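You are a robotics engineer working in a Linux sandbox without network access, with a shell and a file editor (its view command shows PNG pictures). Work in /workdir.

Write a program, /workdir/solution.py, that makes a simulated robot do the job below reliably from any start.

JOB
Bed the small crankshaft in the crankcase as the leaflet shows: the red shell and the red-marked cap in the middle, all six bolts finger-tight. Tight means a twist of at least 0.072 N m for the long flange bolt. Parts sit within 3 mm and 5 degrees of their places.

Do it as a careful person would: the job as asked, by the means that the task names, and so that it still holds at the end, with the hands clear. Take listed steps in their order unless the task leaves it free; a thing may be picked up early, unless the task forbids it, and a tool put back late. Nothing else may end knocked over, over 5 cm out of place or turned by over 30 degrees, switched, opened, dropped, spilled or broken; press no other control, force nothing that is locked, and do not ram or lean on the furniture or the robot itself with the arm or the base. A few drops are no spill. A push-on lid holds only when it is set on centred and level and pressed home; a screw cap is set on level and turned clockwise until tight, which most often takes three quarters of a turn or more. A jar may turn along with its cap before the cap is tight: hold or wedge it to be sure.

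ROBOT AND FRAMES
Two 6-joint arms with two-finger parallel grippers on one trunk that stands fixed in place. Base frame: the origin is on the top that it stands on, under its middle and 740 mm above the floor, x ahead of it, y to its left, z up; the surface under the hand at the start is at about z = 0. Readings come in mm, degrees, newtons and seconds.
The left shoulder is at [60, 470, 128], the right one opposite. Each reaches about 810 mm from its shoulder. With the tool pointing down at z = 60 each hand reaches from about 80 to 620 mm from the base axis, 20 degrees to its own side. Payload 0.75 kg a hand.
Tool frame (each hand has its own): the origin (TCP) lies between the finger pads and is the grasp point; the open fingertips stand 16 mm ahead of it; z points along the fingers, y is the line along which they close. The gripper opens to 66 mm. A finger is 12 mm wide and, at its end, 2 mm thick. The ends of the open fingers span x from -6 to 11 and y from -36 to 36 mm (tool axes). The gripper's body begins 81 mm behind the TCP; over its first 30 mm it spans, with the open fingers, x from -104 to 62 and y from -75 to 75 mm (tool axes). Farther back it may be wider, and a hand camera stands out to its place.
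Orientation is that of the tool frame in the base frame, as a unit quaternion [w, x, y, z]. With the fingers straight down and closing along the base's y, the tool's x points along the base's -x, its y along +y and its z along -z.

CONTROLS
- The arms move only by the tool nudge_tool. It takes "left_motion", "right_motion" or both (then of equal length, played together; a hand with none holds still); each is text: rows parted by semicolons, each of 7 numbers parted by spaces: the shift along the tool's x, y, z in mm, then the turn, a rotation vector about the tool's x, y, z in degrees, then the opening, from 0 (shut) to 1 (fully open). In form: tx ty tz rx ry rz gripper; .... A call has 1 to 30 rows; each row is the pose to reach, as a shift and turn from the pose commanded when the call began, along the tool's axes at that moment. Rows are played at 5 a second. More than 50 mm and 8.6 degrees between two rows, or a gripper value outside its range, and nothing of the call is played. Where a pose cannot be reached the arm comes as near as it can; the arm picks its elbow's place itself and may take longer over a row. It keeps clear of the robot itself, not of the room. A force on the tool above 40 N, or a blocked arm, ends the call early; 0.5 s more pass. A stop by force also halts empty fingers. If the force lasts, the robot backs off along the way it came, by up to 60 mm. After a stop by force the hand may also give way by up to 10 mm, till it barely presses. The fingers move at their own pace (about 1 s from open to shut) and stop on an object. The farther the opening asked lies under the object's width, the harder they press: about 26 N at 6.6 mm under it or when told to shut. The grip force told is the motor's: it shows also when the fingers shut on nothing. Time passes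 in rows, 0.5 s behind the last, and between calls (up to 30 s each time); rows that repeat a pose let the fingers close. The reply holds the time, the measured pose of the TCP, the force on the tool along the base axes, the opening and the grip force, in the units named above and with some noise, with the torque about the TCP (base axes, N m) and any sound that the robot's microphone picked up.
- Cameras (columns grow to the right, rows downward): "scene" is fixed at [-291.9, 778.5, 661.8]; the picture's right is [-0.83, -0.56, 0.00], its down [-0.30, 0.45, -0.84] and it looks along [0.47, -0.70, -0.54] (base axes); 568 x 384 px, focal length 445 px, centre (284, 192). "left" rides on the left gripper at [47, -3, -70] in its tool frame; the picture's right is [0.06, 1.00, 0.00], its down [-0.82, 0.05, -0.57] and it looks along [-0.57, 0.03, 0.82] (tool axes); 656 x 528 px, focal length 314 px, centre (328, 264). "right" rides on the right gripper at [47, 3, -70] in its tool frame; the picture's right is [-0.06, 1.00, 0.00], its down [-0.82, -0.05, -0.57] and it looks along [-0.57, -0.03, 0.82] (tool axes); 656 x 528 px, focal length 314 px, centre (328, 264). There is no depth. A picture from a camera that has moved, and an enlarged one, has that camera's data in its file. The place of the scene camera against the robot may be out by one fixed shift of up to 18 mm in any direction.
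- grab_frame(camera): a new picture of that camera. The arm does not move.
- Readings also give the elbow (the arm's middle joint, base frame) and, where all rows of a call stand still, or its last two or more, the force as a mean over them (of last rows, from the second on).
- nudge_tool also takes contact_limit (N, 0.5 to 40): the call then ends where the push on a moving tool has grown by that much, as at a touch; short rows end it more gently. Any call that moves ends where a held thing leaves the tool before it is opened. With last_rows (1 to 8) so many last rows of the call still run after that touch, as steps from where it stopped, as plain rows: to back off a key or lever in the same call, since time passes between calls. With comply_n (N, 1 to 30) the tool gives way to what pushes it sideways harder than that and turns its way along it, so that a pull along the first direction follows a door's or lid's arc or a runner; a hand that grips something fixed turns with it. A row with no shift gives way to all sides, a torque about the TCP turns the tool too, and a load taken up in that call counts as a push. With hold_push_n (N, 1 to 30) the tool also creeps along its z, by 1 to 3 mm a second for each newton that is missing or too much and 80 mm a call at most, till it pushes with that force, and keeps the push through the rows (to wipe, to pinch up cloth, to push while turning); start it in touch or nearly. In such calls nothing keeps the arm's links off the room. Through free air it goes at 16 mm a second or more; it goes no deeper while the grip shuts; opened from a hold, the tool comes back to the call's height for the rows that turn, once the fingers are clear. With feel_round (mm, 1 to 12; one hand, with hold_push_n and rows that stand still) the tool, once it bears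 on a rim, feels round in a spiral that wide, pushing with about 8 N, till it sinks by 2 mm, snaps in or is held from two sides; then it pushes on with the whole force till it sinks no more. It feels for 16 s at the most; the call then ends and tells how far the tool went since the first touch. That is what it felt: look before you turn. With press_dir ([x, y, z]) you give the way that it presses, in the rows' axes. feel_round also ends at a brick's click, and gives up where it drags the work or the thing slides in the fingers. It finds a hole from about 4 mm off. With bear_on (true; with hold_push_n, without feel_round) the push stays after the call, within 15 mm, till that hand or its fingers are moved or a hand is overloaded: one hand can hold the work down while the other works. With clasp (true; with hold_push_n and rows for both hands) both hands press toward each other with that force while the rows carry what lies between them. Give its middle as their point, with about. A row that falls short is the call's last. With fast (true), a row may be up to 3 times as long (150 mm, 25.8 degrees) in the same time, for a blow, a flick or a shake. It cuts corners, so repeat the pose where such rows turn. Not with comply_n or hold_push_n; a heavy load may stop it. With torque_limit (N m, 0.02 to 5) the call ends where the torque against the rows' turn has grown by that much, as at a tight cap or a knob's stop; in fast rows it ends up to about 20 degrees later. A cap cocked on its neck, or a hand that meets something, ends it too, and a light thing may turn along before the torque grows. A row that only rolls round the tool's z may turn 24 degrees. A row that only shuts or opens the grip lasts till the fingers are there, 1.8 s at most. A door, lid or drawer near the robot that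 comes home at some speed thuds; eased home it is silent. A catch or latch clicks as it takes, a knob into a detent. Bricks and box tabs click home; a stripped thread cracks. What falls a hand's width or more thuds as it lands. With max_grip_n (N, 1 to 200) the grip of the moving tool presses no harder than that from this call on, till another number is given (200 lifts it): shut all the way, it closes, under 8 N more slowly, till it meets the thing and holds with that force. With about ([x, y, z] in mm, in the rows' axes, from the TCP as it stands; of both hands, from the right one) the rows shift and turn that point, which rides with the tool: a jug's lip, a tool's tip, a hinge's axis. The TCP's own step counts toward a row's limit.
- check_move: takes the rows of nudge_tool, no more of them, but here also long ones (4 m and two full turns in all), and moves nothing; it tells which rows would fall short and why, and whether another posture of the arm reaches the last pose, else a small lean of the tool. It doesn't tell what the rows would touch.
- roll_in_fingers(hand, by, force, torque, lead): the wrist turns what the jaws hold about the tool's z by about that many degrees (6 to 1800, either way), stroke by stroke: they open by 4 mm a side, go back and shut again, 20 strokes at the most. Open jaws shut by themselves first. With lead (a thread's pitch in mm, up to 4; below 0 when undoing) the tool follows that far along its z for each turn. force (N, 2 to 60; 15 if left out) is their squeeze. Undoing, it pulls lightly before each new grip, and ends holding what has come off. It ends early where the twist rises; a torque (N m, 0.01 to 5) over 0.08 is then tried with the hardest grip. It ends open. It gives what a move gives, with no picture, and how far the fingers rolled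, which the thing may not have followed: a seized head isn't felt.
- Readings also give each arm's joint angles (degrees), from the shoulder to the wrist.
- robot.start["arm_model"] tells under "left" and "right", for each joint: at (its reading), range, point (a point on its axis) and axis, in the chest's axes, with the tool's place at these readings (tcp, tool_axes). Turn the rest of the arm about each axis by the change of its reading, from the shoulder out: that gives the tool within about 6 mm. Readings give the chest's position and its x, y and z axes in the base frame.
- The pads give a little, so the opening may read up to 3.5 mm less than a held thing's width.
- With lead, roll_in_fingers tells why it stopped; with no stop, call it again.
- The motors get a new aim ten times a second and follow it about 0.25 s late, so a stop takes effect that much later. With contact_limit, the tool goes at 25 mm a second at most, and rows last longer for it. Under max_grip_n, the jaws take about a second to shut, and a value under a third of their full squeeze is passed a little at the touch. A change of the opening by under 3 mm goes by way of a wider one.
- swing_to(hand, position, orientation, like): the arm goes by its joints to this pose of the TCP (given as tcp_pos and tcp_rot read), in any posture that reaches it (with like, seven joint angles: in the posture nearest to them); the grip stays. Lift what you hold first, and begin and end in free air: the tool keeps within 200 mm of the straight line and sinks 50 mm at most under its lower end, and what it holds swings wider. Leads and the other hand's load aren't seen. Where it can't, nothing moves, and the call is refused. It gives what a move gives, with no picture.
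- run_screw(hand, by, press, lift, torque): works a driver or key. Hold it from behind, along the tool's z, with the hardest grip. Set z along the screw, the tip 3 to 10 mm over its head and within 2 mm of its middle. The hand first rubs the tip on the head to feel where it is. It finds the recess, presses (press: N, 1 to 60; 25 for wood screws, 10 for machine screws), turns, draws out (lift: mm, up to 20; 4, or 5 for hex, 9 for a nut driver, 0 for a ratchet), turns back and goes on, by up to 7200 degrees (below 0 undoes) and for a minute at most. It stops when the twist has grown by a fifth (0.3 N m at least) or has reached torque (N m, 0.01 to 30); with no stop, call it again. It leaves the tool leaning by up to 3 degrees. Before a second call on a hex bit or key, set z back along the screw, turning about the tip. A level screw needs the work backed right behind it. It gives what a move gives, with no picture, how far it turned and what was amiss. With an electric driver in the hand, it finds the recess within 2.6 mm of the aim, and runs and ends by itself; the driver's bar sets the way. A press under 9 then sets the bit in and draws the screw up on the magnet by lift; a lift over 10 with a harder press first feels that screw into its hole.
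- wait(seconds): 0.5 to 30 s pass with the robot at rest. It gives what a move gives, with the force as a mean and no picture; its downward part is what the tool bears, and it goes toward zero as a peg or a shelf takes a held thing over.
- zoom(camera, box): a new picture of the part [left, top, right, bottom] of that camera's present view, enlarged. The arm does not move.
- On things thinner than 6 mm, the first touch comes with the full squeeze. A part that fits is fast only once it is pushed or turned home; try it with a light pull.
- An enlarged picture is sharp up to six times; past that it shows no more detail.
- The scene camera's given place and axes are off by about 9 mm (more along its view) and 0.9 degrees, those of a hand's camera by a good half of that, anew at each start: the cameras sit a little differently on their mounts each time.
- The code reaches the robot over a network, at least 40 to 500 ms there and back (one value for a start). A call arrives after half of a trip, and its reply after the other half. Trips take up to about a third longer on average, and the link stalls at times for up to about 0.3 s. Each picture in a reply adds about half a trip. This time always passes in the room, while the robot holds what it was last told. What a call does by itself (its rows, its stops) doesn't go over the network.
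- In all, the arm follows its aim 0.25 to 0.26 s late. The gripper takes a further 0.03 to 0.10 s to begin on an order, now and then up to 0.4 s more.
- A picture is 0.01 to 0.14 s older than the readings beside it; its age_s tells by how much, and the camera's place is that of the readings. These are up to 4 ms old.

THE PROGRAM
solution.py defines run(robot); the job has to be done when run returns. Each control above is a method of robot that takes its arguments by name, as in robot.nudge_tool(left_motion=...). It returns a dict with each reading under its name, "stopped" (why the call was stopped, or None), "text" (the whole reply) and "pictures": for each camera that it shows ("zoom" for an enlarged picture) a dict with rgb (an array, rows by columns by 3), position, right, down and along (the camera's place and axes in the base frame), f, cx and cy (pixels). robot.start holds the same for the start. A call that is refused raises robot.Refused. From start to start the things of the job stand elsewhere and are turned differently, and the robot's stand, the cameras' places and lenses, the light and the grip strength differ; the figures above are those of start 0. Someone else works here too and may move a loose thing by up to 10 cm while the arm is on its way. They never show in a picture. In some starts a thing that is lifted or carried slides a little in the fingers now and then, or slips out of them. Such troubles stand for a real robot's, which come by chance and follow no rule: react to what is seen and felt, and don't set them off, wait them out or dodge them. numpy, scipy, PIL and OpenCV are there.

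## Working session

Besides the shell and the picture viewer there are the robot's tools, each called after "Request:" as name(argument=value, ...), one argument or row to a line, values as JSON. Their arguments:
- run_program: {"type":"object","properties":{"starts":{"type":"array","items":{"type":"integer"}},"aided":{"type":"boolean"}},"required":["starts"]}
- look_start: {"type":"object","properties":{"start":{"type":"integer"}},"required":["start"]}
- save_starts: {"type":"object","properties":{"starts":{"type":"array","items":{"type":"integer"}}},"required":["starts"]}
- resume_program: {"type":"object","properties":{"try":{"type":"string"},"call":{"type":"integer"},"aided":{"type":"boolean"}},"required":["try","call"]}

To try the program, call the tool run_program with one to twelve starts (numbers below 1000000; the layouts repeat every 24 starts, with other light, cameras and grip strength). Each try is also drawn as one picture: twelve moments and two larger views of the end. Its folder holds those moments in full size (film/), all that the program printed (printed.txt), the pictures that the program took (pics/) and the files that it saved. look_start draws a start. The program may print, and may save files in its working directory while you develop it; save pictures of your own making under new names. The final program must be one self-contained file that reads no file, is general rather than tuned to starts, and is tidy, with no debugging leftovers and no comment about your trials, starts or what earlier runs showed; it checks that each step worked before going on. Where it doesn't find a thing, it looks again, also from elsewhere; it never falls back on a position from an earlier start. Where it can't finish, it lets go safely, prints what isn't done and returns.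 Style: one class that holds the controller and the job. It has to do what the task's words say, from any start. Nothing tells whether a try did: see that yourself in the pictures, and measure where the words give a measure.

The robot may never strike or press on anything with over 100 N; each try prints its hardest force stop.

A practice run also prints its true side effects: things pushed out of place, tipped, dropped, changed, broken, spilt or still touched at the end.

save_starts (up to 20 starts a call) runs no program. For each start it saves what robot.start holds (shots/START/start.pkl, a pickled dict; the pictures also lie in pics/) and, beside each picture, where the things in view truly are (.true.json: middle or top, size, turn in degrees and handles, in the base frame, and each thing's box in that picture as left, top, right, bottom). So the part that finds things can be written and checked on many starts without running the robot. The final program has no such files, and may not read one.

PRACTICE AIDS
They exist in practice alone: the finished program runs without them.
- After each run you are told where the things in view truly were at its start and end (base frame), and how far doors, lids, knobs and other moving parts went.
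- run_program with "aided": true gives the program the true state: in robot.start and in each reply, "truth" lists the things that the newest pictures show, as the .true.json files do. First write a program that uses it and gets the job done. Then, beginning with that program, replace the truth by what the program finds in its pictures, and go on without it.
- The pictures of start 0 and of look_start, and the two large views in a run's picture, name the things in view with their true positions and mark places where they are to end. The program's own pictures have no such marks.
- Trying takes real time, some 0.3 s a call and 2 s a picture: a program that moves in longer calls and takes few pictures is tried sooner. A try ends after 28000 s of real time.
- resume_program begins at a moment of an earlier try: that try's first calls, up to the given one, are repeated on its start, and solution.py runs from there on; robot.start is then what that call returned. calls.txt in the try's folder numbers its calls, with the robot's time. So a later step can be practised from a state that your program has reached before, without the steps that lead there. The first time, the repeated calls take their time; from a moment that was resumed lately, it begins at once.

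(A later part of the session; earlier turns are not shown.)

```bash
cd /workdir && cat src/p4_search.py src/p5_arm.py
```

```text
# ---------------------------------------------------------------- finding things in a picture

def plan_view(picture, camera, height, centre, half, scale):
    """The picture laid onto a level plane: colours, what it covers, and x and y of its pixels."""
    steps = np.arange(-half, half, 1 / scale)
    xs, ys = np.meshgrid(centre[0] + steps, centre[1] + steps)
    seen = apply(inv(camera), np.dstack([xs, ys, np.full_like(xs, height)]))
    pixels = project(picture, seen)
    smooth = cv2.GaussianBlur(picture["rgb"].astype(np.float32), (0, 0), 0.6)
    colours = cv2.remap(smooth, pixels.astype(np.float32), None, cv2.INTER_LINEAR, borderMode=cv2.BORDER_REPLICATE)
    return colours, in_frame(picture, pixels, 1) & (seen[..., 2] > 20), xs, ys


def dark_spots(picture, camera, height, centre, half, radius, least=0.22):
    """Round dark spots of about this radius on a level plane: rows of x, y, z and contrast."""
    scale = 6 / radius
    colours, covered, xs, ys = plan_view(picture, camera, height, centre, half, scale)
    light = colours.max(2)
    inner, near = cv2.GaussianBlur(light, (0, 0), 2.2), cv2.GaussianBlur(light, (0, 0), 1.0)
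    ring = np.sort([np.roll(near, (round(8.6 * np.sin(a)), round(8.6 * np.cos(a))), (0, 1))
                    for a in np.arange(12) * np.pi / 6], axis=0)
    contrast = np.where(covered, (ring[1] + ring[5] - 2 * inner) / (ring[1] + ring[5] + 16), 0)
    contrast = cv2.GaussianBlur(np.where(ring[1] > 1.15 * inner, contrast, 0).astype(np.float32), (0, 0), 1.2)
    peaks = (contrast == ndimage.maximum_filter(contrast, 11)) & (contrast > least)
    spots = np.c_[xs[peaks], ys[peaks], np.full(peaks.sum(), height), contrast[peaks]]
    return spots[np.argsort(-spots[:, 3])]


def fit_points(picture, points, pixels, place, spread, tolerances):
    """Draws model points onto the nearest of the pixels; gives the pose and how many matched."""
    prior, stiff, close = place.copy(), np.diag(1 / np.array(spread, float) ** 2), []
    for tolerance in tolerances:
        seen = apply(place, points)
        gaps = (pixels[None] - project(picture, seen)[:, None]) * seen[:, 2, None, None] / picture["f"]
        nearest = np.linalg.norm(gaps, axis=2).argmin(1)
        gaps = gaps[np.arange(len(points)), nearest]
        close = np.linalg.norm(gaps, axis=1) < tolerance
        if close.sum() < 2:
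            break
        jacobian = np.vstack([edge_jacobian(picture, points[close], place, np.tile(axis, (close.sum(), 1)), seen[close])
                              * seen[close, 2:] / picture["f"] for axis in np.eye(2)])
        place = place @ twist(np.linalg.solve(jacobian.T @ jacobian + stiff, jacobian.T @ gaps[close].T.ravel()
                                              - stiff @ untwist(inv(prior) @ place)))
    return place, int(np.sum(close))


def find_crankcase(picture, camera, others):
    """The crankcase's pose in the camera's frame, from its holes; either end may come first."""
    large = dark_spots(picture, camera, 70, (150, 0), 190, 4.0)[:16]
    small = dark_spots(picture, camera, 70, (150, 0), 190, 2.5, 0.15)[:40]
    pixels = project(picture, apply(inv(camera), np.vstack([large, small])[:, :3]))
    trials = []
    for a, b in itertools.combinations(large[:, :3], 2):
        size = np.linalg.norm(a - b) / (2 * BOLT_X)
        if 0.75 < size < 1.3:
            for y in SADDLES:
                place = inv(camera) @ pose((a + b) / 2, rot(Z * heading(b - a)))
                place[:3, 3] /= size
                trials.append(fit_points(picture, CASE_HOLES, pixels, place @ shift(y=-y),
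                                         (20, 20, 20, 4, 4, 5), (7, 7, 5, 4, 3, 2, 1.5)))
    fits = [(fit_model([(picture, others)], CASE, place, (5, 5, 8, 3, 3, 3), 2.0), count)
            for place, count in sorted(trials, key=lambda trial: -trial[1])[:4] if count >= 6]
    fits = [fit for fit, count in fits if fit[1] > (0.6 if count < 11 else 0.38) and fit[2] > 200]
    return max(fits, key=lambda fit: fit[1] * fit[2]) if fits else None


def direction_maps(picture, shrink):
    """For eight directions, how strongly an edge across that direction shows near each pixel."""
    maps = picture.setdefault("maps", {})
    if shrink not in maps:
        small = cv2.resize(picture["rgb"].astype(np.float32), None, fx=1 / shrink, fy=1 / shrink,
                           interpolation=cv2.INTER_AREA)
        tone = np.sqrt(cv2.GaussianBlur(small, (0, 0), 0.6) + 4)
        across, down = (cv2.Sobel(tone, -1, *order) / 4 for order in ((1, 0), (0, 1)))
        whole = np.sqrt((across ** 2 + down ** 2).mean(2)) + 1e-6
        layers = []
        for angle in np.arange(8) * np.pi / 8:
            along = np.sqrt(((across * np.cos(angle) + down * np.sin(angle)) ** 2).mean(2))
            layer = ((along / whole) ** 8 * whole ** 2 / (whole ** 2 + 0.5)).astype(np.float32)
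            layers.append(cv2.GaussianBlur(cv2.dilate(layer, np.ones((2, 2))), (0, 0), 0.9))
        maps[shrink] = np.array(layers) - 0.8 * np.mean(layers, axis=0)
    return maps[shrink]


def sweep(picture, model, places, offsets, others=(), step=2.0, count=3):
    """The poses whose edges lie best on the picture's, among the places moved by each of the offsets.

    All is in the camera's frame; step is the offsets' spacing."""
    scale = picture["f"] / max(places[0][2, 3], 50)
    shrink = max(1, int(round(scale * step / 2.6)))
    maps, found = direction_maps(picture, shrink), []
    for place in places:
        edges = visible_edges(picture, model, place, others, 300)
        if len(edges) < 12:
            continue
        _, normals, seen = edge_geometry(picture, edges, place)
        layers = np.round(np.arctan2(normals[:, 1], normals[:, 0]) * 8 / np.pi).astype(int) % 8
        pixels = ((project(picture, seen + offsets[:, None]) + 0.5) / shrink + 0.5).astype(int)
        pixels = np.clip(pixels, 0, np.array(maps.shape[:0:-1]) - 1)
        scores = maps[layers, pixels[..., 1], pixels[..., 0]].mean(1)
        found.append((scores.max(), pose(offsets[scores.argmax()]) @ place))
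    return sorted(found, key=lambda entry: -entry[0])[:count]


def grid(first, second, half, step):
    """Offsets in the plane of two directions."""
    steps = np.arange(-half, half + step / 2, step)
    return np.array([a * first + b * second for a in steps for b in steps])


def clutter(picture, points, dark=False):
    """For points in the camera's frame: 1 on a thing (or a dark one), 0 on the blue bench, 0.5 out of view."""
    if "clutter" not in picture:
        smooth = cv2.GaussianBlur(picture["rgb"].astype(np.float32), (0, 0), 1.5) + 8
        blue = np.log(smooth[..., 2] / smooth[..., 0])
        bench = blue > np.percentile(blue, 80) - 0.23
        picture["clutter"] = ~bench, smooth[..., 2] < 0.6 * np.median(smooth[bench][:, 2])
    pixels = project(picture, points)
    inside = in_frame(picture, pixels, 0)
    pixels = pixels.astype(int) * inside[..., None]
    return np.where(inside, picture["clutter"][int(dark)][pixels[..., 1], pixels[..., 0]], 0.5)


def scan(picture, model, period, rest=np.eye(4), cell=90.0):
    """Fits (share of edges, pose) of a model that rests anywhere on the bench in view, best first."""
    seen, dark = inv(picture["camera"]), model.get("dark", False)
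    points = apply(rest, model["edges"][::len(model["edges"]) // 24, :3])
    middle, radius = points.mean(0), np.linalg.norm(points - points.mean(0), axis=1).max()
    core = apply(rest, model["core"]) if "core" in model else middle + 0.7 * (points - middle)
    ring = middle + (points - middle) * (1.3 + 12 / radius)
    heart = core[np.linalg.norm(core - middle, axis=1).argmin()] if "core" in model else middle
    step = max(3.0, radius / 22)
    yaw_step = period / max(1, round(period * max(radius, 30) / step / 200))
    offsets, found = grid(seen[:3, 0], seen[:3, 1], cell / 2, step), []
    for corner in grid(X, Y, 3 * cell, cell) + picture["camera"][:3, 3] * (1, 1, 0):
        near = offsets[clutter(picture, apply(seen, corner + heart * Z) + offsets, dark) == 1]
        for yaw in np.arange(0, period, yaw_step) if len(near) else ():
            place = seen @ pose(corner, rot(Z * yaw)) @ pose(-heart * (1, 1, 0))
            fitting = near[clutter(picture, apply(place, core) + near[:, None], dark).mean(1) > 0.8]
            fitting = fitting[clutter(picture, apply(place, ring) + fitting[:, None], dark).mean(1) < 0.7]
            if len(fitting):
                found += sweep(picture, model, [place @ rest], fitting, step=step)
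    fits, others = [], [picture["fingers"]]
    for _, place in sorted(found, key=lambda entry: -entry[0]):
        if len(fits) < 6 and sum(np.linalg.norm((place - tried)[:3, 3]) < 15 for *_, tried in fits) < 2:
            nearby = [place @ inv(rest) @ turn(z=yaw_step * share) @ rest for share in (-0.5, -0.25, 0, 0.25, 0.5)]
            for _, start in sweep(picture, model, nearby, grid(seen[:3, 0], seen[:3, 1], 6, 1.5), others, 1.5, 1):
                fitted, share, count = fit_model([(picture, others)], model, start, level_spread(rest, 4, 2, 5), 2.5)
                whole = len(visible_edges({**picture, "f": 1.0}, model, fitted))
                fits.append((share * min(1.0, count / (0.7 * whole + 1)), picture["camera"] @ fitted, place))
    return sorted((fit[:2] for fit in fits), key=lambda fit: -fit[0])


def redness(picture, point):
    """The logarithm of red over green where a point (base frame) shows."""
    column, row = np.maximum(project(picture, apply(inv(picture["camera"]), point)), 2).astype(int)
    patch = picture["rgb"][row - 2:row + 3, column - 2:column + 3].reshape(-1, 3)
    red, green, _ = np.log(np.median(patch, axis=0) + 4) if len(patch) else (0, 0, 0)
    return red - green


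def is_marked(picture, cap):
    """Whether the top of the cap at this pose is redder in the middle than beside it."""
    left, middle, right = (redness(picture, apply(cap, (x, 0, CAP_HEIGHT))) for x in (-14, 0, 14))
    return middle - min(left, right) > 0.35


def read_label(picture, centre):
    """Which way along y the arrow of a label points (its spaces lie toward that end); 0 without a label."""
    colours, covered, xs, _ = plan_view(picture, picture["camera"], centre[2], centre, 33, 5)
    light = colours.mean(2)
    paper = cv2.morphologyEx(light, cv2.MORPH_CLOSE, np.ones((11, 11)))
    ink = (light < 0.7 * paper) & covered & (np.abs(xs - centre[0]) < 4.5)
    rows = np.flatnonzero(ink.sum(1) > 1)
    if len(rows) < 120:
        return 0
    spaces = rows[np.argsort(-np.diff(rows))[:2]]
    return np.sign(spaces.mean() - (rows[0] + rows[-1]) / 2)


# ---------------------------------------------------------------- the arms
# Joint angles: waist, shoulder, elbow, forearm roll, wrist bend, wrist roll.

HANDS = ("left", "right")
SIDE = {"left": 1, "right": -1}
SHOULDER = {hand: np.array((60.0, 470.0 * SIDE[hand], 128.0)) for hand in HANDS}
JOINT_SIGNS = {"left": np.array((-1, 1, 1, -1, 1, -1)), "right": np.ones(6)}
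LINKS = (((0, 0, 0), Z), ((0, 0, 0), Y), ((59.5, 0, 300), Y), ((0, 0, 300), Z), ((0, 0, 0), Y), ((0, 0, 0), Z))
UPPER_ARM, FOREARM, WRIST_TO_TOOL = np.hypot(59.5, 300), 300.0, 200.0
LONGEST_REACH = 592.0
FULL_GAP = 66.0
TRAVEL_HEIGHT = 192.0
FINGERTIP = np.array((2.8, 0.0, 16.0))


def joint_frames(hand, joints):
    frames = [pose(SHOULDER[hand])]
    for (link, axis), angle in zip(LINKS, joints):
        frames.append(frames[-1] @ pose(link, rot(axis * angle)))
    return frames[1:]


def tool_pose(hand, joints):
    return joint_frames(hand, joints)[-1] @ shift(z=WRIST_TO_TOOL)


def tool_jacobian(hand, joints):
    """Shift and turn of the tool, along the base axes, for a degree of each joint."""
    frames = joint_frames(hand, joints)
    tool = apply(frames[-1], WRIST_TO_TOOL * Z)
    axes = [frame[:3, :3] @ axis for frame, (_, axis) in zip(frames, LINKS)]
    return np.array([np.r_[np.radians(np.cross(axis, tool - frame[:3, 3])), axis]
                     for frame, axis in zip(frames, axes)]).T


def to_wrist(hand, tool):
    return apply(tool, -WRIST_TO_TOOL * Z) - SHOULDER[hand]


def joints_for(hand, tool):
    wrist = to_wrist(hand, tool)
    bend = np.arccos(np.clip((wrist @ wrist - UPPER_ARM ** 2 - FOREARM ** 2) / (2 * UPPER_ARM * FOREARM), -1, 1))
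    crook = np.arccos(300 / UPPER_ARM)
    shoulder = (np.arctan2(np.hypot(*wrist[:2]), wrist[2]) - crook
                - np.arctan2(FOREARM * np.sin(bend), UPPER_ARM + FOREARM * np.cos(bend)))
    arm = np.r_[heading(wrist), np.degrees((shoulder, bend + crook))]
    rest = (rot(Z * arm[0]) @ rot(Y * (arm[1] + arm[2]))).T @ tool[:3, :3]
    return np.r_[arm, Rotation.from_matrix(rest).as_euler("ZYZ", degrees=True)]


def within_reach(hand, tool):
    joints = joints_for(hand, tool)
    return (np.linalg.norm(to_wrist(hand, tool)) < LONGEST_REACH and joints[2] < 174
            and abs(joints[3]) < 100 and 15 < joints[4] < 120 and abs(joints[5]) < 166)


def sag_and_friction(hand, joints, load=0.0):
    """How far gravity pulls each joint past its aim, and how far friction lets it trail; load in N."""
    out = np.hypot(*(joint_frames(hand, joints)[-1][:2, 3] - SHOULDER[hand][:2]))
    loaded = -0.0146 * load * tool_jacobian(hand, joints)[2] * (0, 1, 1, 0, 0, 0)
    return (np.array((0, 0.0032 * out - 0.42, 0.5, 0, 0, 0)) + loaded,
            np.array((0.28, 0.22 + 0.0007 * out, 0.38, 0.14, 0.1, 0.21)) + np.abs(loaded) * (0, 0.37, 0.09, 0, 0, 0))


def pointing_down(position, yaw=0.0, pitch=0.0):
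    """At yaw 0 the camera is on the robot's side of the fingers; a pitch turns it further down."""
    return pose(position, rot(Z * yaw) @ rot(Y * (180 + pitch)))


def gripping(tips, yaw=0.0):
    """The tool's pose, pointing down, with its fingertips at this point."""
    return pointing_down(tips, yaw) @ pose(-FINGERTIP)


def upright(place):
    return pose(place[:3, 3], rot(Z * heading(place[:3, 0])))


def at_height(place, height):
    return shift(z=height - place[2, 3]) @ place


def leaned(hand, tool):
    """The pose, leant about the fingertips just enough for the arm to reach it."""
    tips = apply(tool, FINGERTIP)
    axis = unit(np.cross(Z, SHOULDER[hand] - tips))
    options = (pose(tips, rot(axis * angle)) @ pose(-tips) @ tool for angle in np.arange(0, 40, 0.25))
    return next((option for option in options if np.linalg.norm(to_wrist(hand, option)) < LONGEST_REACH), tool)


def pose_error(wanted, actual):
    return np.r_[wanted[:3, 3] - actual[:3, 3], rotvec(wanted[:3, :3] @ actual[:3, :3].T)]


def camera_reading(picture):
    axes = np.stack([picture["right"], picture["down"], picture["along"]], axis=1)
    return pose(picture["position"], Rotation.from_matrix(axes).as_matrix())


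def as_rows(steps, opening):
    return "; ".join(" ".join(f"{value:.3f}" for value in (*step, opening)) for step in steps)
```

```bash
cd /workdir && cat src/p6_control.py
```

```text
class Assembler:
    """Drives both arms through the job. Poses are true ones, in the base frame, unless called read."""

    def __init__(self, robot):
        self.robot = robot
        self.reading = robot.start
        self.aim = {hand: self.read_pose(hand) for hand in HANDS}
        self.opening = {hand: 1.0 for hand in HANDS}
        self.load = {hand: 0.0 for hand in HANDS}
        self.extra_push = {hand: np.zeros((2, 6)) for hand in HANDS}
        self.offsets = {hand: np.zeros(6) for hand in HANDS}
        self.read_mount = {hand: inv(self.read_pose(hand)) @ camera_reading(robot.start["pictures"][hand])
                           for hand in HANDS}
        self.finger_mount, self.mount = dict(self.read_mount), dict(self.read_mount)
        self.plain_view = {hand: robot.start["pictures"][hand] for hand in HANDS}
        self.case = None
        self.case_views = []
        self.things = []
        self.crankcase = None

    # ------------------------------------------------------------ readings

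    def call(self, control, **arguments):
        reply = getattr(self.robot, control)(**arguments)
        if "left_tcp_pos" in reply:
            self.reading = reply
        return reply

    def read_pose(self, hand):
        w, x, y, z = self.reading[hand + "_tcp_rot"]
        return pose(self.reading[hand + "_tcp_pos"], Rotation.from_quat((x, y, z, w)).as_matrix())

    def read_joints(self, hand):
        """The joint readings, sharpened by the reading of the tool's pose."""
        joints = np.delete(self.reading[hand + "_joint angles"], 2) * JOINT_SIGNS[hand]
        weights = np.array((0.4, 0.4, 0.4, 0.6, 0.6, 0.6))
        jacobian = tool_jacobian(hand, joints) * weights[:, None]
        error = pose_error(self.read_pose(hand), tool_pose(hand, joints)) * weights
        return joints + np.linalg.solve(jacobian.T @ jacobian + np.eye(6), jacobian.T @ error)

    def tool(self, hand):
        return tool_pose(hand, self.read_joints(hand) + self.offsets[hand])

    def gap(self, hand):
        return self.reading[hand + "_finger_gap"]

    # ------------------------------------------------------------ motion

    def play(self, hand, aims, **options):
        """Plays read poses as rows; tells whether all of them ran."""
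        rows, last = [], self.aim[hand]
        for aim in aims:
            step = untwist(inv(last) @ aim)
            longest_turn = 8 if np.abs(step[:5]).max() > 1e-6 else 23
            count = int(max(np.linalg.norm(step[:3]) / 46, np.linalg.norm(step[3:]) / longest_turn)) + 1
            rows += [last @ twist(step * (index + 1) / count) for index in range(count)]
            last = aim
        while rows:
            steps = [untwist(inv(self.aim[hand]) @ row) for row in rows[:30]]
            count = next((index for index, step in enumerate(steps) if np.linalg.norm(step[3:]) > 156), len(steps))
            reply = self.call("nudge_tool", **{hand + "_motion": as_rows(steps[:count], self.opening[hand])}, **options)
            if reply["stopped"] or "out of reach" in reply["text"]:
                joints = self.read_joints(hand)
                self.aim[hand] = tool_pose(hand, joints - sag_and_friction(hand, joints, self.load[hand])[0])
                return False
            self.aim[hand], rows = rows[count - 1], rows[count:]
        return True

    def aim_for(self, hand, joints, push=np.zeros(6)):
        """The read pose that holds the joints here, or pushes them (-1..1) just through their friction."""
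        sag, friction = sag_and_friction(hand, joints, self.load[hand])
        backward, forward = self.extra_push[hand]
        return tool_pose(hand, joints - sag + (forward - backward) / 2 + push * (friction + (forward + backward) / 2))

    def move(self, hand, target, pace=22.0, **options):
        """Takes the tool along a straight line, at about pace mm a row."""
        start, here = self.tool(hand), self.read_joints(hand)
        there = joints_for(hand, target) - self.offsets[hand]
        count = int(max(np.linalg.norm(target[:3, 3] - start[:3, 3]) / pace, np.abs(there - here)[3:].max() / 6)) + 1
        path = [here]
        for share in np.arange(1, count + 1) / count:
            share -= 0.7 * np.sin(2 * np.pi * share) / (2 * np.pi)
            between = tool_pose(hand, here + share * (there - here) + self.offsets[hand])
            between[:3, 3] = start[:3, 3] + share * (target[:3, 3] - start[:3, 3])
            path.append(joints_for(hand, between) - self.offsets[hand])
        pushes = np.tanh(np.diff(path, axis=0) * count / 0.08)
        aims = [self.aim_for(hand, joints, push) for joints, push in zip(path[1:], pushes)]
        return self.play(hand, [self.aim_for(hand, here, pushes[0])] + aims + [aims[-1], self.aim_for(hand, there)],
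                         **options)

    def make_way(self, hand):
        other = HANDS[hand == "left"]
        if self.tool(other)[1, 3] * SIDE[other] < 270:
            self.park(other)

    def travel(self, hand, target):
        """Goes up, across and down to the target, with the other hand out of the way."""
        self.make_way(hand)
        here = self.tool(hand)
        stops = [target]
        if np.linalg.norm((target - here)[:2, 3]) > 8 or np.linalg.norm(pose_error(target, here)[3:]) > 15:
            stops = [at_height(stop, TRAVEL_HEIGHT) for stop in (here, target) if stop[2, 3] < TRAVEL_HEIGHT - 5] + stops
        return all(self.move(hand, leaned(hand, stop)) for stop in stops)

    def park(self, hand):
        here = self.tool(hand)
        if here[2, 3] < TRAVEL_HEIGHT - 5:
            self.move(hand, leaned(hand, at_height(here, TRAVEL_HEIGHT)))
        self.move(hand, pointing_down((150, 300 * SIDE[hand], 240)))

    def clear(self, hand, target):
        """Whether the arm gets down to this pose without meeting the robot, by its readings and in truth."""
        if not within_reach(hand, target):
            return False
        self.make_way(hand)
        here, there = self.read_joints(hand), joints_for(hand, target)
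        path = [at_height(tool_pose(hand, here + share * (there - here)), 215) for share in (0.33, 0.67, 1)]
        rows = [np.zeros(6)]
        for stop in [leaned(hand, stop) for stop in path] + [target, tool_pose(hand, there - self.offsets[hand])]:
            row = untwist(inv(self.aim[hand]) @ stop)
            other_way = row[3:] - 360 * unit(row[3:])
            row[3:] = min(row[3:], other_way, key=lambda vector: np.linalg.norm(vector - rows[-1][3:]))
            rows.append(row)
        return "fall short" not in self.call("check_move", **{hand + "_motion": as_rows(rows[1:], 1)})["text"]

    def settle(self, hand, target, across=0.35, height=0.8, angle=0.5, tries=30):
        """Works the joints through their friction in short pulses until the tool rests at the target."""
        there = joints_for(hand, target) - self.offsets[hand]
        tolerance = np.r_[np.broadcast_to(across, 2), height, np.broadcast_to(angle, 3)]
        lever = np.abs(tool_jacobian(hand, there) / tolerance[:, None]).max(0)
        friction = sag_and_friction(hand, there, self.load[hand])[1]
        for _ in range(tries):
            if (np.abs(pose_error(target, self.tool(hand))) < tolerance).all():
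                return True
            here = self.read_joints(hand)
            push = np.where(np.abs(there - here) * lever > 0.4, np.sign(there - here), 0)
            goal = np.where(push, there, here)
            pulse = self.aim_for(hand, goal, push)
            if not self.play(hand, [pulse, pulse, self.aim_for(hand, goal)]):
                return False
            reached = self.read_joints(hand)
            short = np.clip(0.5 * (goal - reached) * push, -0.4 * friction, 0.4 * friction)
            short += 0.12 * friction * ((reached - here) * push < 0.03)
            self.extra_push[hand] = np.clip(self.extra_push[hand] + short * np.stack([push < 0, push > 0]),
                                            -2 * friction, 2.5 * friction)
        return False

    def bear(self, hand, load):
        """Takes up a weight (N) where the tool stands; a negative one presses straight down."""
        here = self.read_joints(hand)
        aims = []
        for self.load[hand] in np.linspace(self.load[hand], load, 4)[1:]:
            aims.append(self.aim_for(hand, here))
        return self.play(hand, aims)

    def restore_aim(self, hand):
        """Gives the arm a known aim again, after a call that left it unknown. For free air only."""
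        joints = self.read_joints(hand)
        aim = tool_pose(hand, joints - sag_and_friction(hand, joints, self.load[hand])[0])
        x, y, z, w = Rotation.from_matrix(aim[:3, :3]).as_quat()
        self.call("swing_to", hand=hand, position=aim[:3, 3].tolist(), orientation=[w, x, y, z],
                  like=list(self.reading[hand + "_joint angles"]))
        self.aim[hand], self.extra_push[hand] = aim, np.zeros((2, 6))

    def set_fingers(self, hand, gap, **options):
        self.opening[hand] = float(np.clip(gap / FULL_GAP, 0, 1))
        self.play(hand, [self.aim[hand]] * 3, **options)

    # ------------------------------------------------------------ pictures

    def look(self, hand, points=None):
        """A picture from the resting hand, enlarged to hold the points; "camera" is its true pose."""
        self.call("wait", seconds=0.6)
        if points is None:
            picture = self.call("grab_frame", camera=hand)["pictures"][hand]
        else:
            plain = self.plain_view[hand]
            size = np.array(plain["rgb"].shape[1::-1], float)
            pixels = np.clip(project(plain, apply(inv(self.tool(hand) @ self.mount[hand]), points)), 0, size)
            half = size / 2 * np.clip((np.ptp(pixels, axis=0) / size).max(), 0.25, 1)
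            centre = np.clip((pixels.min(0) + pixels.max(0)) / 2, half, size - half)
            frame = [int(edge) for edge in (*(centre - half), *(centre + half))]
            picture = self.call("zoom", camera=hand, box=frame)["pictures"]["zoom"]
        picture = dict(picture, hand=hand, gap=self.gap(hand))
        picture["joints"] = joints_for(hand, camera_reading(picture) @ inv(self.read_mount[hand]))
        self.orient(picture)
        return picture

    def orient(self, picture):
        hand = picture["hand"]
        picture["tool"] = tool_pose(hand, picture["joints"] + self.offsets[hand])
        picture["camera"] = picture["tool"] @ self.mount[hand]
        picture["fingers"] = (finger_shape(picture["gap"])["hiders"], inv(self.mount[hand]))

    # ------------------------------------------------------------ calibration

    def find_fingers(self, hand):
        """Measures where the camera sits on the hand, from the fingers that it sees."""
        self.set_fingers(hand, 30)
        picture = self.look(hand, apply(self.tool(hand), [(22, y, z) for y in (-38, 38) for z in (-25, 55)]))
        fingers, nominal = finger_shape(picture["gap"]), inv(self.read_mount[hand])
        fits = [fit_model([(picture, ())], fingers, nominal @ pose(start), (5, 5, 7, 0.3, 0.3, 0.3), 4.0, nominal)
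                for start in itertools.product((-6, 0, 6), (-6, 0, 6), (-9, 0, 9))]
        place, share = max(fits, key=lambda fit: fit[1])[:2]
        self.set_fingers(hand, FULL_GAP)
        if share > 0.7:
            self.finger_mount[hand] = self.mount[hand] = inv(place)
        return share > 0.7

    def learn_offsets(self):
        """Solves for the crankcase's pose and the errors of joints and mounts that explain all views of it."""
        def unpack(unknown):
            errors = dict(zip(HANDS, unknown[4:].reshape(2, 12)))
            return (pose(unknown[:3], rot(Z * unknown[3])), {hand: errors[hand][:6] for hand in HANDS},
                    {hand: pose(FINGERTIP) @ twist(errors[hand][6:]) @ pose(-FINGERTIP) @ self.finger_mount[hand]
                     for hand in HANDS})

        def misfit(unknown):
            case, offsets, mount = unpack(unknown)
            errors = [untwist(inv(tool_pose(hand, joints + offsets[hand]) @ mount[hand] @ seen) @ case)
                      / (0.6, 0.6, 0.7, 0.2, 0.25, 0.15) for hand, joints, seen in self.case_views]
            spread = (0.7, 0.7, 0.7, 4, 4, 4, 0.5, 0.1, 0.7, 0.5, 0.5, 0.2)
            return np.r_[np.ravel(errors), (unknown[4:].reshape(2, 12) / spread).ravel(), (unknown[2] - CASE_HEIGHT) / 0.3]

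        start = np.r_[self.case[:3, 3], heading(self.case[:3, 0]),
                      np.ravel([np.r_[self.offsets[hand], np.zeros(6)] for hand in HANDS])]
        self.case, self.offsets, self.mount = unpack(least_squares(misfit, start, loss="soft_l1", f_scale=2.0).x)

    def view_crankcase(self, hand, target):
        """Looks at the crankcase from this pose and learns from it; tells whether it was seen."""
        self.move(hand, target)
        known = any(view[0] == hand for view in self.case_views)
        corners = [(x, y, 0) for x in (-75, 75) for y in (-95, 95)]
        picture = self.look(hand, apply(self.case, corners) if known else None)
        fit = None
        if known:
            fit = fit_model([(picture, [picture["fingers"]])], CASE, inv(picture["camera"]) @ self.case,
                            (5, 5, 5, 2, 2, 2), 5.0)
        if fit is None or fit[1] < 0.6 or fit[2] < 200:
            fit = find_crankcase(picture, picture["camera"], [picture["fingers"]])
        if fit is None:
            return False
        seen = fit[0]
        if (picture["camera"] @ seen)[:3, 0] @ (X if self.case is None else self.case[:3, 0]) < 0:
            seen = seen @ turn(z=180)
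        if self.case is None:
            self.case = picture["camera"] @ seen
        self.case_views.append((hand, picture["joints"], seen))
        self.learn_offsets()
        return True

    def calibrate(self, hand):
        side = SIDE[hand]
        any(self.find_fingers(hand) for _ in range(3))
        stops = ((90, 150, 235, -30), (100, 100, 235, 0), (150, 200, 235, -70), (120, 60, 200, -20), (110, 150, 200, 0),
                 (150, 120, 200, -80))
        if not any(self.view_crankcase(hand, pointing_down((x, y * side, z), yaw * side)) for x, y, z, yaw in stops):
            raise RuntimeError("the crankcase was not found")
        for x, y, z, yaw in ((-25, 70, 110, -30), (0, 90, 100, -80), (-35, 20, 100, 0), (-30, -20, 70, 35),
                             (0, 10, 65, 0), (35, 70, 90, -120)):
            target = pointing_down(self.case[:3, 3] + (x, y * side, z), yaw * side)
            while np.linalg.norm(to_wrist(hand, target)) > LONGEST_REACH - 15:
                target[1, 3] += 5 * side
            self.view_crankcase(hand, target)
        self.park(hand)
```

```bash
cd /workdir && cat src/p7_handling.py
```

```text
    def read_flywheel_end(self):
        """Turns the crankcase's frame so that the label's arrow points along -y; tells whether it was read."""
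        for hand in sorted(HANDS, key=lambda hand: -SIDE[hand] * self.case[1, 3]):
            for side in (-1, 1):
                label = apply(self.case, (70.5 * side, 0, -62))
                self.travel(hand, pointing_down((label[0] + 15 * side, label[1] + 100 * SIDE[hand], 240), -90 * SIDE[hand]))
                arrow = read_label(self.look(hand, label + grid(X, Y, 60, 120)), label)
                if arrow > 0:
                    self.case = self.case @ turn(z=180)
                    self.case_views = [(by, joints, seen @ turn(z=180)) for by, joints, seen in self.case_views]
                if arrow:
                    return True
        return False

    # ------------------------------------------------------------ knowing where things are
    # A thing has a kind, a place and may be "in" a holder or the crankcase, at its "slot" there, or "held".

    def contents(self, thing):
        return [part for part in self.things if part["in"] is thing]

    def set_place(self, thing, place):
        thing["place"] = place
        for part in self.contents(thing):
            part["place"] = place @ part["slot"]

    def add_thing(self, kind, place, holder=None, slot=None):
        self.things.append({"kind": kind, "place": place, "holder": holder, "in": holder, "slot": slot, "held": None})
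        return self.things[-1]

    def model_of(self, thing):
        return combine([(SHAPES[thing["kind"]], np.eye(4))]
                       + [(SHAPES[part["kind"]], part["slot"]) for part in self.contents(thing)])

    def occluders(self, picture, skip=()):
        """The fingers and the things nearby, as they hide others in this picture."""
        seen = inv(picture["camera"])
        return [picture["fingers"]] + [
            (SHAPES[thing["kind"]], seen @ thing["place"]) for thing in self.things
            if all(thing is not other for other in skip) and np.linalg.norm((seen @ thing["place"])[:3, 3]) < 330]

    def fit(self, picture, model, guess, spread, reach, others):
        """Fits a model near a guess in the base frame; gives its pose and the share of edges found."""
        place, share, count = fit_model([(picture, others)], model, inv(picture["camera"]) @ guess, spread, reach)
        return picture["camera"] @ place, share if count > 25 else 0.0

    def fit_case(self, picture):
        """The crankcase's pose as the hand that took this picture must reckon with it."""
        place, share = self.fit(picture, CASE, self.case, (3, 3, 1, 0.4, 0.4, 0.5), 2.5,
                                self.occluders(picture, [self.crankcase]))
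        return place if share > 0.5 else self.case

    def fit_standing(self, picture, thing, half, yaws, height):
        """Searches round the place of a thing that stands level, its height known to about so many mm."""
        model, seen = self.model_of(thing), inv(picture["camera"])
        others = self.occluders(picture, [thing] + self.contents(thing))
        places = [seen @ upright(thing["place"]) @ turn(z=yaw) for yaw in yaws]
        found = sweep(picture, model, places, grid(seen[:3, 0], seen[:3, 1], half, 1.5), others, 1.5)
        fits = [self.fit(picture, model, picture["camera"] @ place, (3, 3, height, 0.1, 0.1, 4), 2.0, others)
                for _, place in found]
        return max(fits, key=lambda fit: fit[1], default=(thing["place"], 0.0))

    def fit_held(self, picture, part):
        """The pose in the tool's frame of the part in the fingers, where it may have slid or swung."""
        model, seen = SHAPES[part["kind"]], inv(self.mount[picture["hand"]])
        others = [picture["fingers"]]
        unmoved = fit_model([(picture, others)], model, seen @ part["held"], (1, 0.1, 0.1, 0.1, 0.3, 0.3), 1.0)
        places = [seen @ pose(FINGERTIP) @ turn(y=angle) @ pose(-FINGERTIP) @ part["held"]
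                  for angle in (0, -3, 3, -6, 6, -10, 10)]
        aside = 0.1 if part["kind"] == "bolt" else 1.0
        found = sweep(picture, model, places, grid(aside * seen[:3, 0], seen[:3, 2], 5, 1.0), others, 1.0)
        fits = [fit_model([(picture, others)], model, place, (2 * aside, 0.3 * aside, 2, 0.5 * aside, 3, 0.5), 1.5)
                for _, place in found]
        place, share = max([unmoved] + fits, key=lambda fit: fit[1] + 0.05 * (fit is unmoved))[:2]
        return inv(seen) @ place, share

    def spot(self, picture, thing, least=0.5):
        """Looks for a thing anywhere on the bench in this picture and notes its place; gives how well it shows."""
        kind = thing["kind"]
        others = [other["place"] for other in self.things if other is not thing and other["place"] is not None
                  and other["kind"] in FOOTPRINTS]
        if kind not in picture:
            picture[kind] = scan(picture, self.model_of(thing), 180 if "cap" in kind else 360)
        for share, place in picture[kind]:
            if (share > least and all(np.linalg.norm((place - other)[:2, 3]) > 15 for other in others)
                    and ("cap" not in kind or is_marked(picture, place) == (kind == "wide cap"))):
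                self.set_place(thing, upright(place))
                return share
        return 0.0

    def look_over(self, hand, x, y):
        self.travel(hand, pointing_down((x, y, 290)))
        return self.look(hand, [(x + ahead, y + aside, 0) for ahead in (-57, 153) for aside in (-190, 190)])

    def survey(self, things):
        """Looks over the bench till these things are found; gives those that were not."""
        shares = np.full(len(things), 0.48)
        for thing in things:
            thing["place"] = None
        rounds = (((0, 250), (130, 250), (260, 250)), ((260, 140), (140, 130), (-60, 230), (230, 380)))
        for stops in rounds:
            for hand, (x, y) in itertools.product(HANDS, stops):
                if (shares < 0.6).any():
                    picture = self.look_over(hand, x, y * SIDE[hand])
                    for index in np.flatnonzero(shares < 0.6):
                        shares[index] = max(shares[index], self.spot(picture, things[index], shares[index]))
            if (shares > 0.55).all():
                break
        return [thing for thing in things if thing["place"] is None]

    def locate(self, hand, thing, tool):
        """Looks from above the tool's pose at a thing on the bench; tells whether it is still about there."""
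        self.travel(hand, at_height(tool, TRAVEL_HEIGHT))
        corners = grid(FOOTPRINTS[thing["kind"]][0] * X, FOOTPRINTS[thing["kind"]][1] * Y, 1.3, 2.6)
        picture = self.look(hand, apply(thing["place"], np.vstack([corners, corners + 45 * Z])))
        place, share = self.fit_standing(picture, thing, 12, (-6, -3, 0, 3, 6), 1.5)
        if share > 0.52:
            self.set_place(thing, at_height(upright(place), place[2, 3] / 2))
            shells = [part for part in self.contents(thing) if "shell" in part["kind"]]
            if any(shell["kind"] == "red shell" for shell in shells):
                reddest = max(shells, key=lambda shell: redness(picture, apply(shell["place"], -15.2 * Z)))
                for shell in shells:
                    shell["kind"] = "red shell" if shell is reddest else "copper shell"
            return True
        if not self.spot(self.look(hand), thing):
            if "cap" in thing["kind"]:
                self.recover(thing)
            elif self.survey([thing]):
                raise RuntimeError(f"the {thing['kind']} was not found")
        return False

    # ------------------------------------------------------------ taking parts

    def grasps(self, hand, part):
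        """The tool's poses in which it can take the part, the handiest first."""
        spec = HANDLING[part["kind"]]
        options = [upright(part["place"]) @ gripping((0, 0, 0), yaw) @ inv(gripping((0, 0, 0))) @ gripping(spec["tips"])
                   for yaw in np.arange(0, 360, min(spec["period"], 180))]
        return sorted((tool for tool in options if within_reach(hand, tool)), key=lambda tool: tool[0, 0])

    def is_free(self, thing, place):
        """Whether a thing could stand here without touching another."""
        half_x, half_y = FOOTPRINTS[thing["kind"]]
        points = apply(place, grid(half_x * X, half_y * Y, 1, 0.1))
        others = [(other["kind"], other["place"]) for other in self.things
                  if other is not thing and other["in"] is None and other["kind"] in FOOTPRINTS]
        return all((np.abs(apply(inv(where), points)[:, :2]) > np.add(FOOTPRINTS[kind], 4)).any(1).all()
                   for kind, where in others + [("mast", np.eye(4))])

    def handles(self, hand, holder):
        """Poses of the tool, and openings, in which it can slide a holder over the bench."""
        outward = unit((holder["place"][:3, 3] - SHOULDER[hand]) * (1, 1, 0))
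        if holder["kind"] == "bolt holder":
            bolt = max(self.contents(holder), key=lambda bolt: bolt["place"][:3, 3] @ outward)
            return [(tool, 26) for tool in self.grasps(hand, bolt)]
        far = 52 * np.sign(outward @ holder["place"][:3, 1])
        return [(holder["place"] @ gripping((0, y, 12), yaw), 56) for y in (0, far) for yaw in (-90, 90)]

    def slide(self, hand, holder, goal):
        """Slides a holder over the bench to another place; tells whether it could be taken hold of."""
        motion = goal @ inv(holder["place"])
        for tool, gap in self.handles(hand, holder):
            if self.clear(hand, tool) and self.clear(hand, motion @ tool):
                self.travel(hand, shift(z=45) @ tool)
                self.set_fingers(hand, gap)
                self.sink(hand, tool, 30, 1.0)
                self.move(hand, tool, 6)
                self.set_fingers(hand, 0)
                if self.gap(hand) > gap - 20:
                    self.move(hand, motion @ tool, 4)
                    self.settle(hand, motion @ tool, 2.0, 2.0, 2.0, 4)
                    holder.setdefault("home", holder["place"])
                    self.set_place(holder, goal)
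                self.let_go(hand, gap, 50)
                return True
        return False

    def drag(self, hand, part):
        """Draws a loose part lengthwise away from the arm's own base, under the shut fingertips."""
        model = fallen_shape(part["kind"])
        core = apply(part["place"], model["core"])
        middle, axis = core.mean(0), np.linalg.svd((core - core.mean(0)) * (1, 1, 0))[2][0]
        ways = sorted((axis, -axis), key=lambda way: way @ (SHOULDER[hand] - middle))
        for way, lean in itertools.product(ways, (10, 20, 30)):
            column = middle + 0.9 * ((core - middle) @ way).max() * way + np.arange(45, -20, -0.5)[:, None] * Z
            top = column[inside(apply(inv(part["place"]), column), model["solids"]).argmax()]
            tool = pointing_down(top - Z, heading(top - SHOULDER[hand]), lean) @ pose(-FINGERTIP)
            if not self.obstructed(core + 50 * way + 2 * Z, part).any() and self.clear(hand, tool):
                self.travel(hand, shift(z=45) @ tool)
                self.set_fingers(hand, 0)
                self.sink(hand, tool, 8, 0.7, 1.0)
                self.move(hand, tool, 2)
                self.bear(hand, -7)
                self.move(hand, pose(45 * way) @ tool, 3)
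                self.let_go(hand, 0, 50)
                part["place"] = pose(45 * way) @ part["place"]
                return True
        return False

    def make_room(self, hand, part):
        """Moves a part, or its holder, away from the arm's own base till the fingers can get at it."""
        holder = part["in"]
        if holder is None:
            return self.drag(hand, part)
        outward = heading(part["place"][:3, 3] - SHOULDER[hand])
        yaws = (0, -20, 20) if holder["kind"] == "shell holder" else (0,)
        for length, yaw, swerve in itertools.product((15, 30, 45, 60, 75), yaws, (0, 20, -20, 40, -40)):
            step = rot(Z * (outward + swerve)) @ X
            halfway, nearly, goal = (pose(way * step) @ holder["place"] @ turn(z=yaw * share)
                                     for way, share in ((length / 2, 0.5), (length - 7, 1), (length, 1)))
            if (self.is_free(holder, halfway) and self.is_free(holder, goal)
                    and any(self.clear(hand, nearly @ inv(holder["place"]) @ tool) for tool in self.grasps(hand, part))):
                return self.slide(hand, holder, goal)
        return False

    def put_back(self, holder):
        """Slides a holder back where it stood, if it had to be moved far."""
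        hand, home = HANDS[int(holder["place"][1, 3] < 0)], holder.get("home", holder["place"])
        for _ in range(3):
            away = untwist(inv(home) @ holder["place"])
            if np.linalg.norm(away[:2]) < 25 and abs(away[5]) < 15:
                return
            if self.locate(hand, holder, pointing_down(holder["place"][:3, 3])) and self.is_free(holder, home):
                self.slide(hand, holder, at_height(home, holder["place"][2, 3]))

    def holds(self, hand, width):
        return abs(self.gap(hand) - width) < 2.5

    def sink(self, hand, target, height, across, angle=0.5, pace=4.0, tries=30):
        """Goes to a height above the target and comes to rest exactly there."""
        target = leaned(hand, shift(z=height) @ target)
        return self.move(hand, target, pace) and self.settle(hand, target, across, 1.0, angle, tries)

    def take(self, hand, part):
        """Takes a part from the bench, its holder or the crankcase and lifts it; tells whether it is held."""
        spec, seated = HANDLING[part["kind"]], part["in"] is self.crankcase
        self.set_fingers(hand, FULL_GAP)
        if not seated and not self.locate(hand, part["in"] or part, self.grasps(hand, part)[0]):
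            return False
        tool = next((tool for tool in self.grasps(hand, part) if self.clear(hand, tool)), None)
        if tool is None:
            if seated or not self.make_room(hand, part):
                raise RuntimeError(f"the {part['kind']} lies where the fingers cannot get at it")
            return False
        self.travel(hand, shift(z=18 if part["kind"] == "bolt" else 45) @ tool)
        picture = self.look(hand, apply(part["place"], grid(X, Y, 1, 2) * (100 if spec["weight"] > 5 else 50)))
        place, share = self.fit_standing(picture, part, 4, range(-30, 30, 10) if spec["period"] == 60 else (-3, 0, 3), 0.1)
        if share < 0.5:
            return False
        part["place"] = upright(place)
        tool = min(self.grasps(hand, part), key=lambda option: np.linalg.norm(pose_error(option, tool)[3:]))
        return self.grasp(hand, part, tool, spec["width"], spec["room"] if seated else 14)

    def grasp(self, hand, part, tool, width, room):
        """Comes down on a part, shuts the fingers at this pose and lifts it; tells whether it is held."""
        self.set_fingers(hand, width + room)
        self.sink(hand, tool, 16, 0.6, 0.8, 8)
        self.move(hand, tool, 4)
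        self.settle(hand, tool, 0.4, 0.5, 0.6)
        miss = untwist(inv(tool) @ self.tool(hand)) * (1, 0, 1, 0, 1, 0)
        held = inv(tool @ twist(miss)) @ part["place"]
        self.set_fingers(hand, 0)
        if not self.holds(hand, width):
            self.let_go(hand, width + room)
            return False
        part.update({"in": None, "slot": None, "held": held})
        self.bear(hand, HANDLING[part["kind"]]["weight"])
        self.move(hand, leaned(hand, shift(z=42) @ tool), 5)
        return self.holds(hand, width)

    def let_go(self, hand, gap, rise=40):
        self.bear(hand, 0)
        self.set_fingers(hand, gap)
        self.move(hand, leaned(hand, shift(z=rise) @ self.tool(hand)), 8)
        self.set_fingers(hand, FULL_GAP)

    # ------------------------------------------------------------ setting parts in

    def approach(self, hand, part, seat, held):
        """The seat, turned as the part allows, for which the tool stands handiest; None where it is out of reach."""
        spec = HANDLING[part["kind"]]
        for turned in sorted((seat @ turn(z=yaw) for yaw in range(0, 360, spec["period"])),
                             key=lambda turned: (self.case @ turned @ inv(held))[0, 0]):
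            tool = self.case @ turned @ inv(held)
            if "shell" in part["kind"] or within_reach(hand, shift(z=spec["hover"] - 5) @ tool):
                return turned
        return None

    def sight(self, hand, part, seat):
        """Looks at the held part and the crankcase; gives the tool's pose that seats the part."""
        picture = self.look(hand)
        held, share = self.fit_held(picture, part)
        if share > 0.45:
            part["held"] = held
        part["place"] = picture["tool"] @ part["held"]
        return self.fit_case(picture) @ seat @ inv(part["held"])

    def lay_shell(self, hand, part, seat, target):
        """Lets the shell slip in from just above its saddle, then squeezes it flush with the saddle's wall."""
        width, saddle = HANDLING[part["kind"]]["width"], target @ part["held"]
        above = max(1.5, saddle[2, 3] - 15.3 - apply(target, FINGERTIP)[2])
        self.sink(hand, target, above + 8, 0.35, pace=6)
        self.move(hand, leaned(hand, shift(z=above) @ target), 3)
        self.set_fingers(hand, width + 8)
        self.move(hand, leaned(hand, upright(saddle) @ gripping((0, 0, -20), 180 * (saddle[:3, 0] @ target[:3, 0] > 0))), 3)
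        self.set_fingers(hand, 0)
        self.let_go(hand, width + 10, 48)
        return True

    def lay_crankshaft(self, hand, part, seat, target):
        self.sink(hand, target, 31, (0.5, 0.4), 0.3)
        self.move(hand, shift(z=10) @ target, 4)
        target = self.sight(hand, part, seat)
        for height in (6, 3):
            self.sink(hand, target, height, (0.15, 0.8), (0.4, 0.6, 0.15), 3)
        self.move(hand, shift(z=-2) @ target, 2)
        self.let_go(hand, 52, 45)
        return True

    def lay_cap(self, hand, part, seat, target):
        self.sink(hand, target, 30, (0.6, 0.4), 0.4)
        self.sink(hand, target, 7, (0.4, 0.3), 0.4)
        self.sink(hand, target, 2, (0.5, 0.25), 0.4, 2)
        self.move(hand, shift(z=-1) @ target, 2)
        self.bear(hand, -8)
        self.bear(hand, 0)
        self.settle(hand, at_height(target, self.tool(hand)[2, 3]), (0.8, 0.25), 1.5, 1.0, 6)
        self.let_go(hand, HANDLING[part["kind"]]["width"] + 6)
        return True

    def feel_for_hole(self, hand, target):
        """Dips the held bolt into a hole near the target; gives the target that is right, or None."""
        for along, aside in ((0, 0), (1.5, 0), (-1.5, 0), (0, 1.3), (0, -1.3), (3, 0), (-3, 0)):
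            trial = pose(along * unit(target[:3, 0] * (1, 1, 0)) + aside * target[:3, 1]) @ target
            self.sink(hand, trial, 34, 0.35, 0.35, tries=12)
            self.move(hand, shift(z=24) @ trial, 3)
            if self.tool(hand)[2, 3] < target[2, 3] + 28:
                return trial
        self.move(hand, leaned(hand, shift(z=39) @ target), 4)
        return None

    def lay_bolt(self, hand, part, seat, target):
        """Finds the hole, then lowers the bolt onto its thread."""
        target = self.feel_for_hole(hand, target)
        if target is None:
            return False
        self.move(hand, shift(z=7) @ target, 4)
        self.settle(hand, shift(z=7) @ target, 0.5, 1.5, 0.5, 4)
        self.move(hand, shift(z=0.5) @ target, 2)
        self.let_go(hand, 23, 20)
        return True

    def set_in(self, hand, part, seat):
        """Carries the held part to a seat (crankcase's frame), lowers it in and lets go; tells whether it did."""
        lay = getattr(self, "lay_" + part["kind"].split()[-1])
        for _ in range(4):
            self.travel(hand, shift(z=HANDLING[part["kind"]]["hover"]) @ self.case @ seat @ inv(part["held"]))
            if not self.holds(hand, HANDLING[part["kind"]]["width"]):
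                return False
            if lay(hand, part, seat, self.sight(hand, part, seat)):
                part.update({"in": self.crankcase, "slot": seat, "held": None, "place": self.case @ seat})
                return True
        return False

    def inspect(self, hand, part):
        """Measures a part in the crankcase; gives its pose relative to its slot, or None where it does not show."""
        picture = self.look(hand)
        seat, others = self.fit_case(picture) @ part["slot"], self.occluders(picture, [part])
        family = part["kind"].split()[-1]
        spread, turns = {"shell": ((0.2, 1, 0.2, 0.3, 8, 0.3), [turn(y=angle) for angle in range(-20, 21, 10)]),
                         "crankshaft": ((0.5, 1, 0.5, 0.3, 8, 0.3), [turn(y=angle) for angle in range(-20, 21, 10)]),
                         "cap": ((1, 1, 0.2, 0.5, 1, 1), [shift(z=height) for height in (0, 2, 4)]),
                         "bolt": ((0.5, 0.5, 0.5, 0.2, 0.2, 8), [turn(z=angle) for angle in (-20, 0, 20)])}[family]
        place, share = max((self.fit(picture, SHAPES[part["kind"]], seat @ start, spread, 1.5, others) for start in turns),
                           key=lambda fit: fit[1])
        return inv(seat) @ place if share > 0.45 else None
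```

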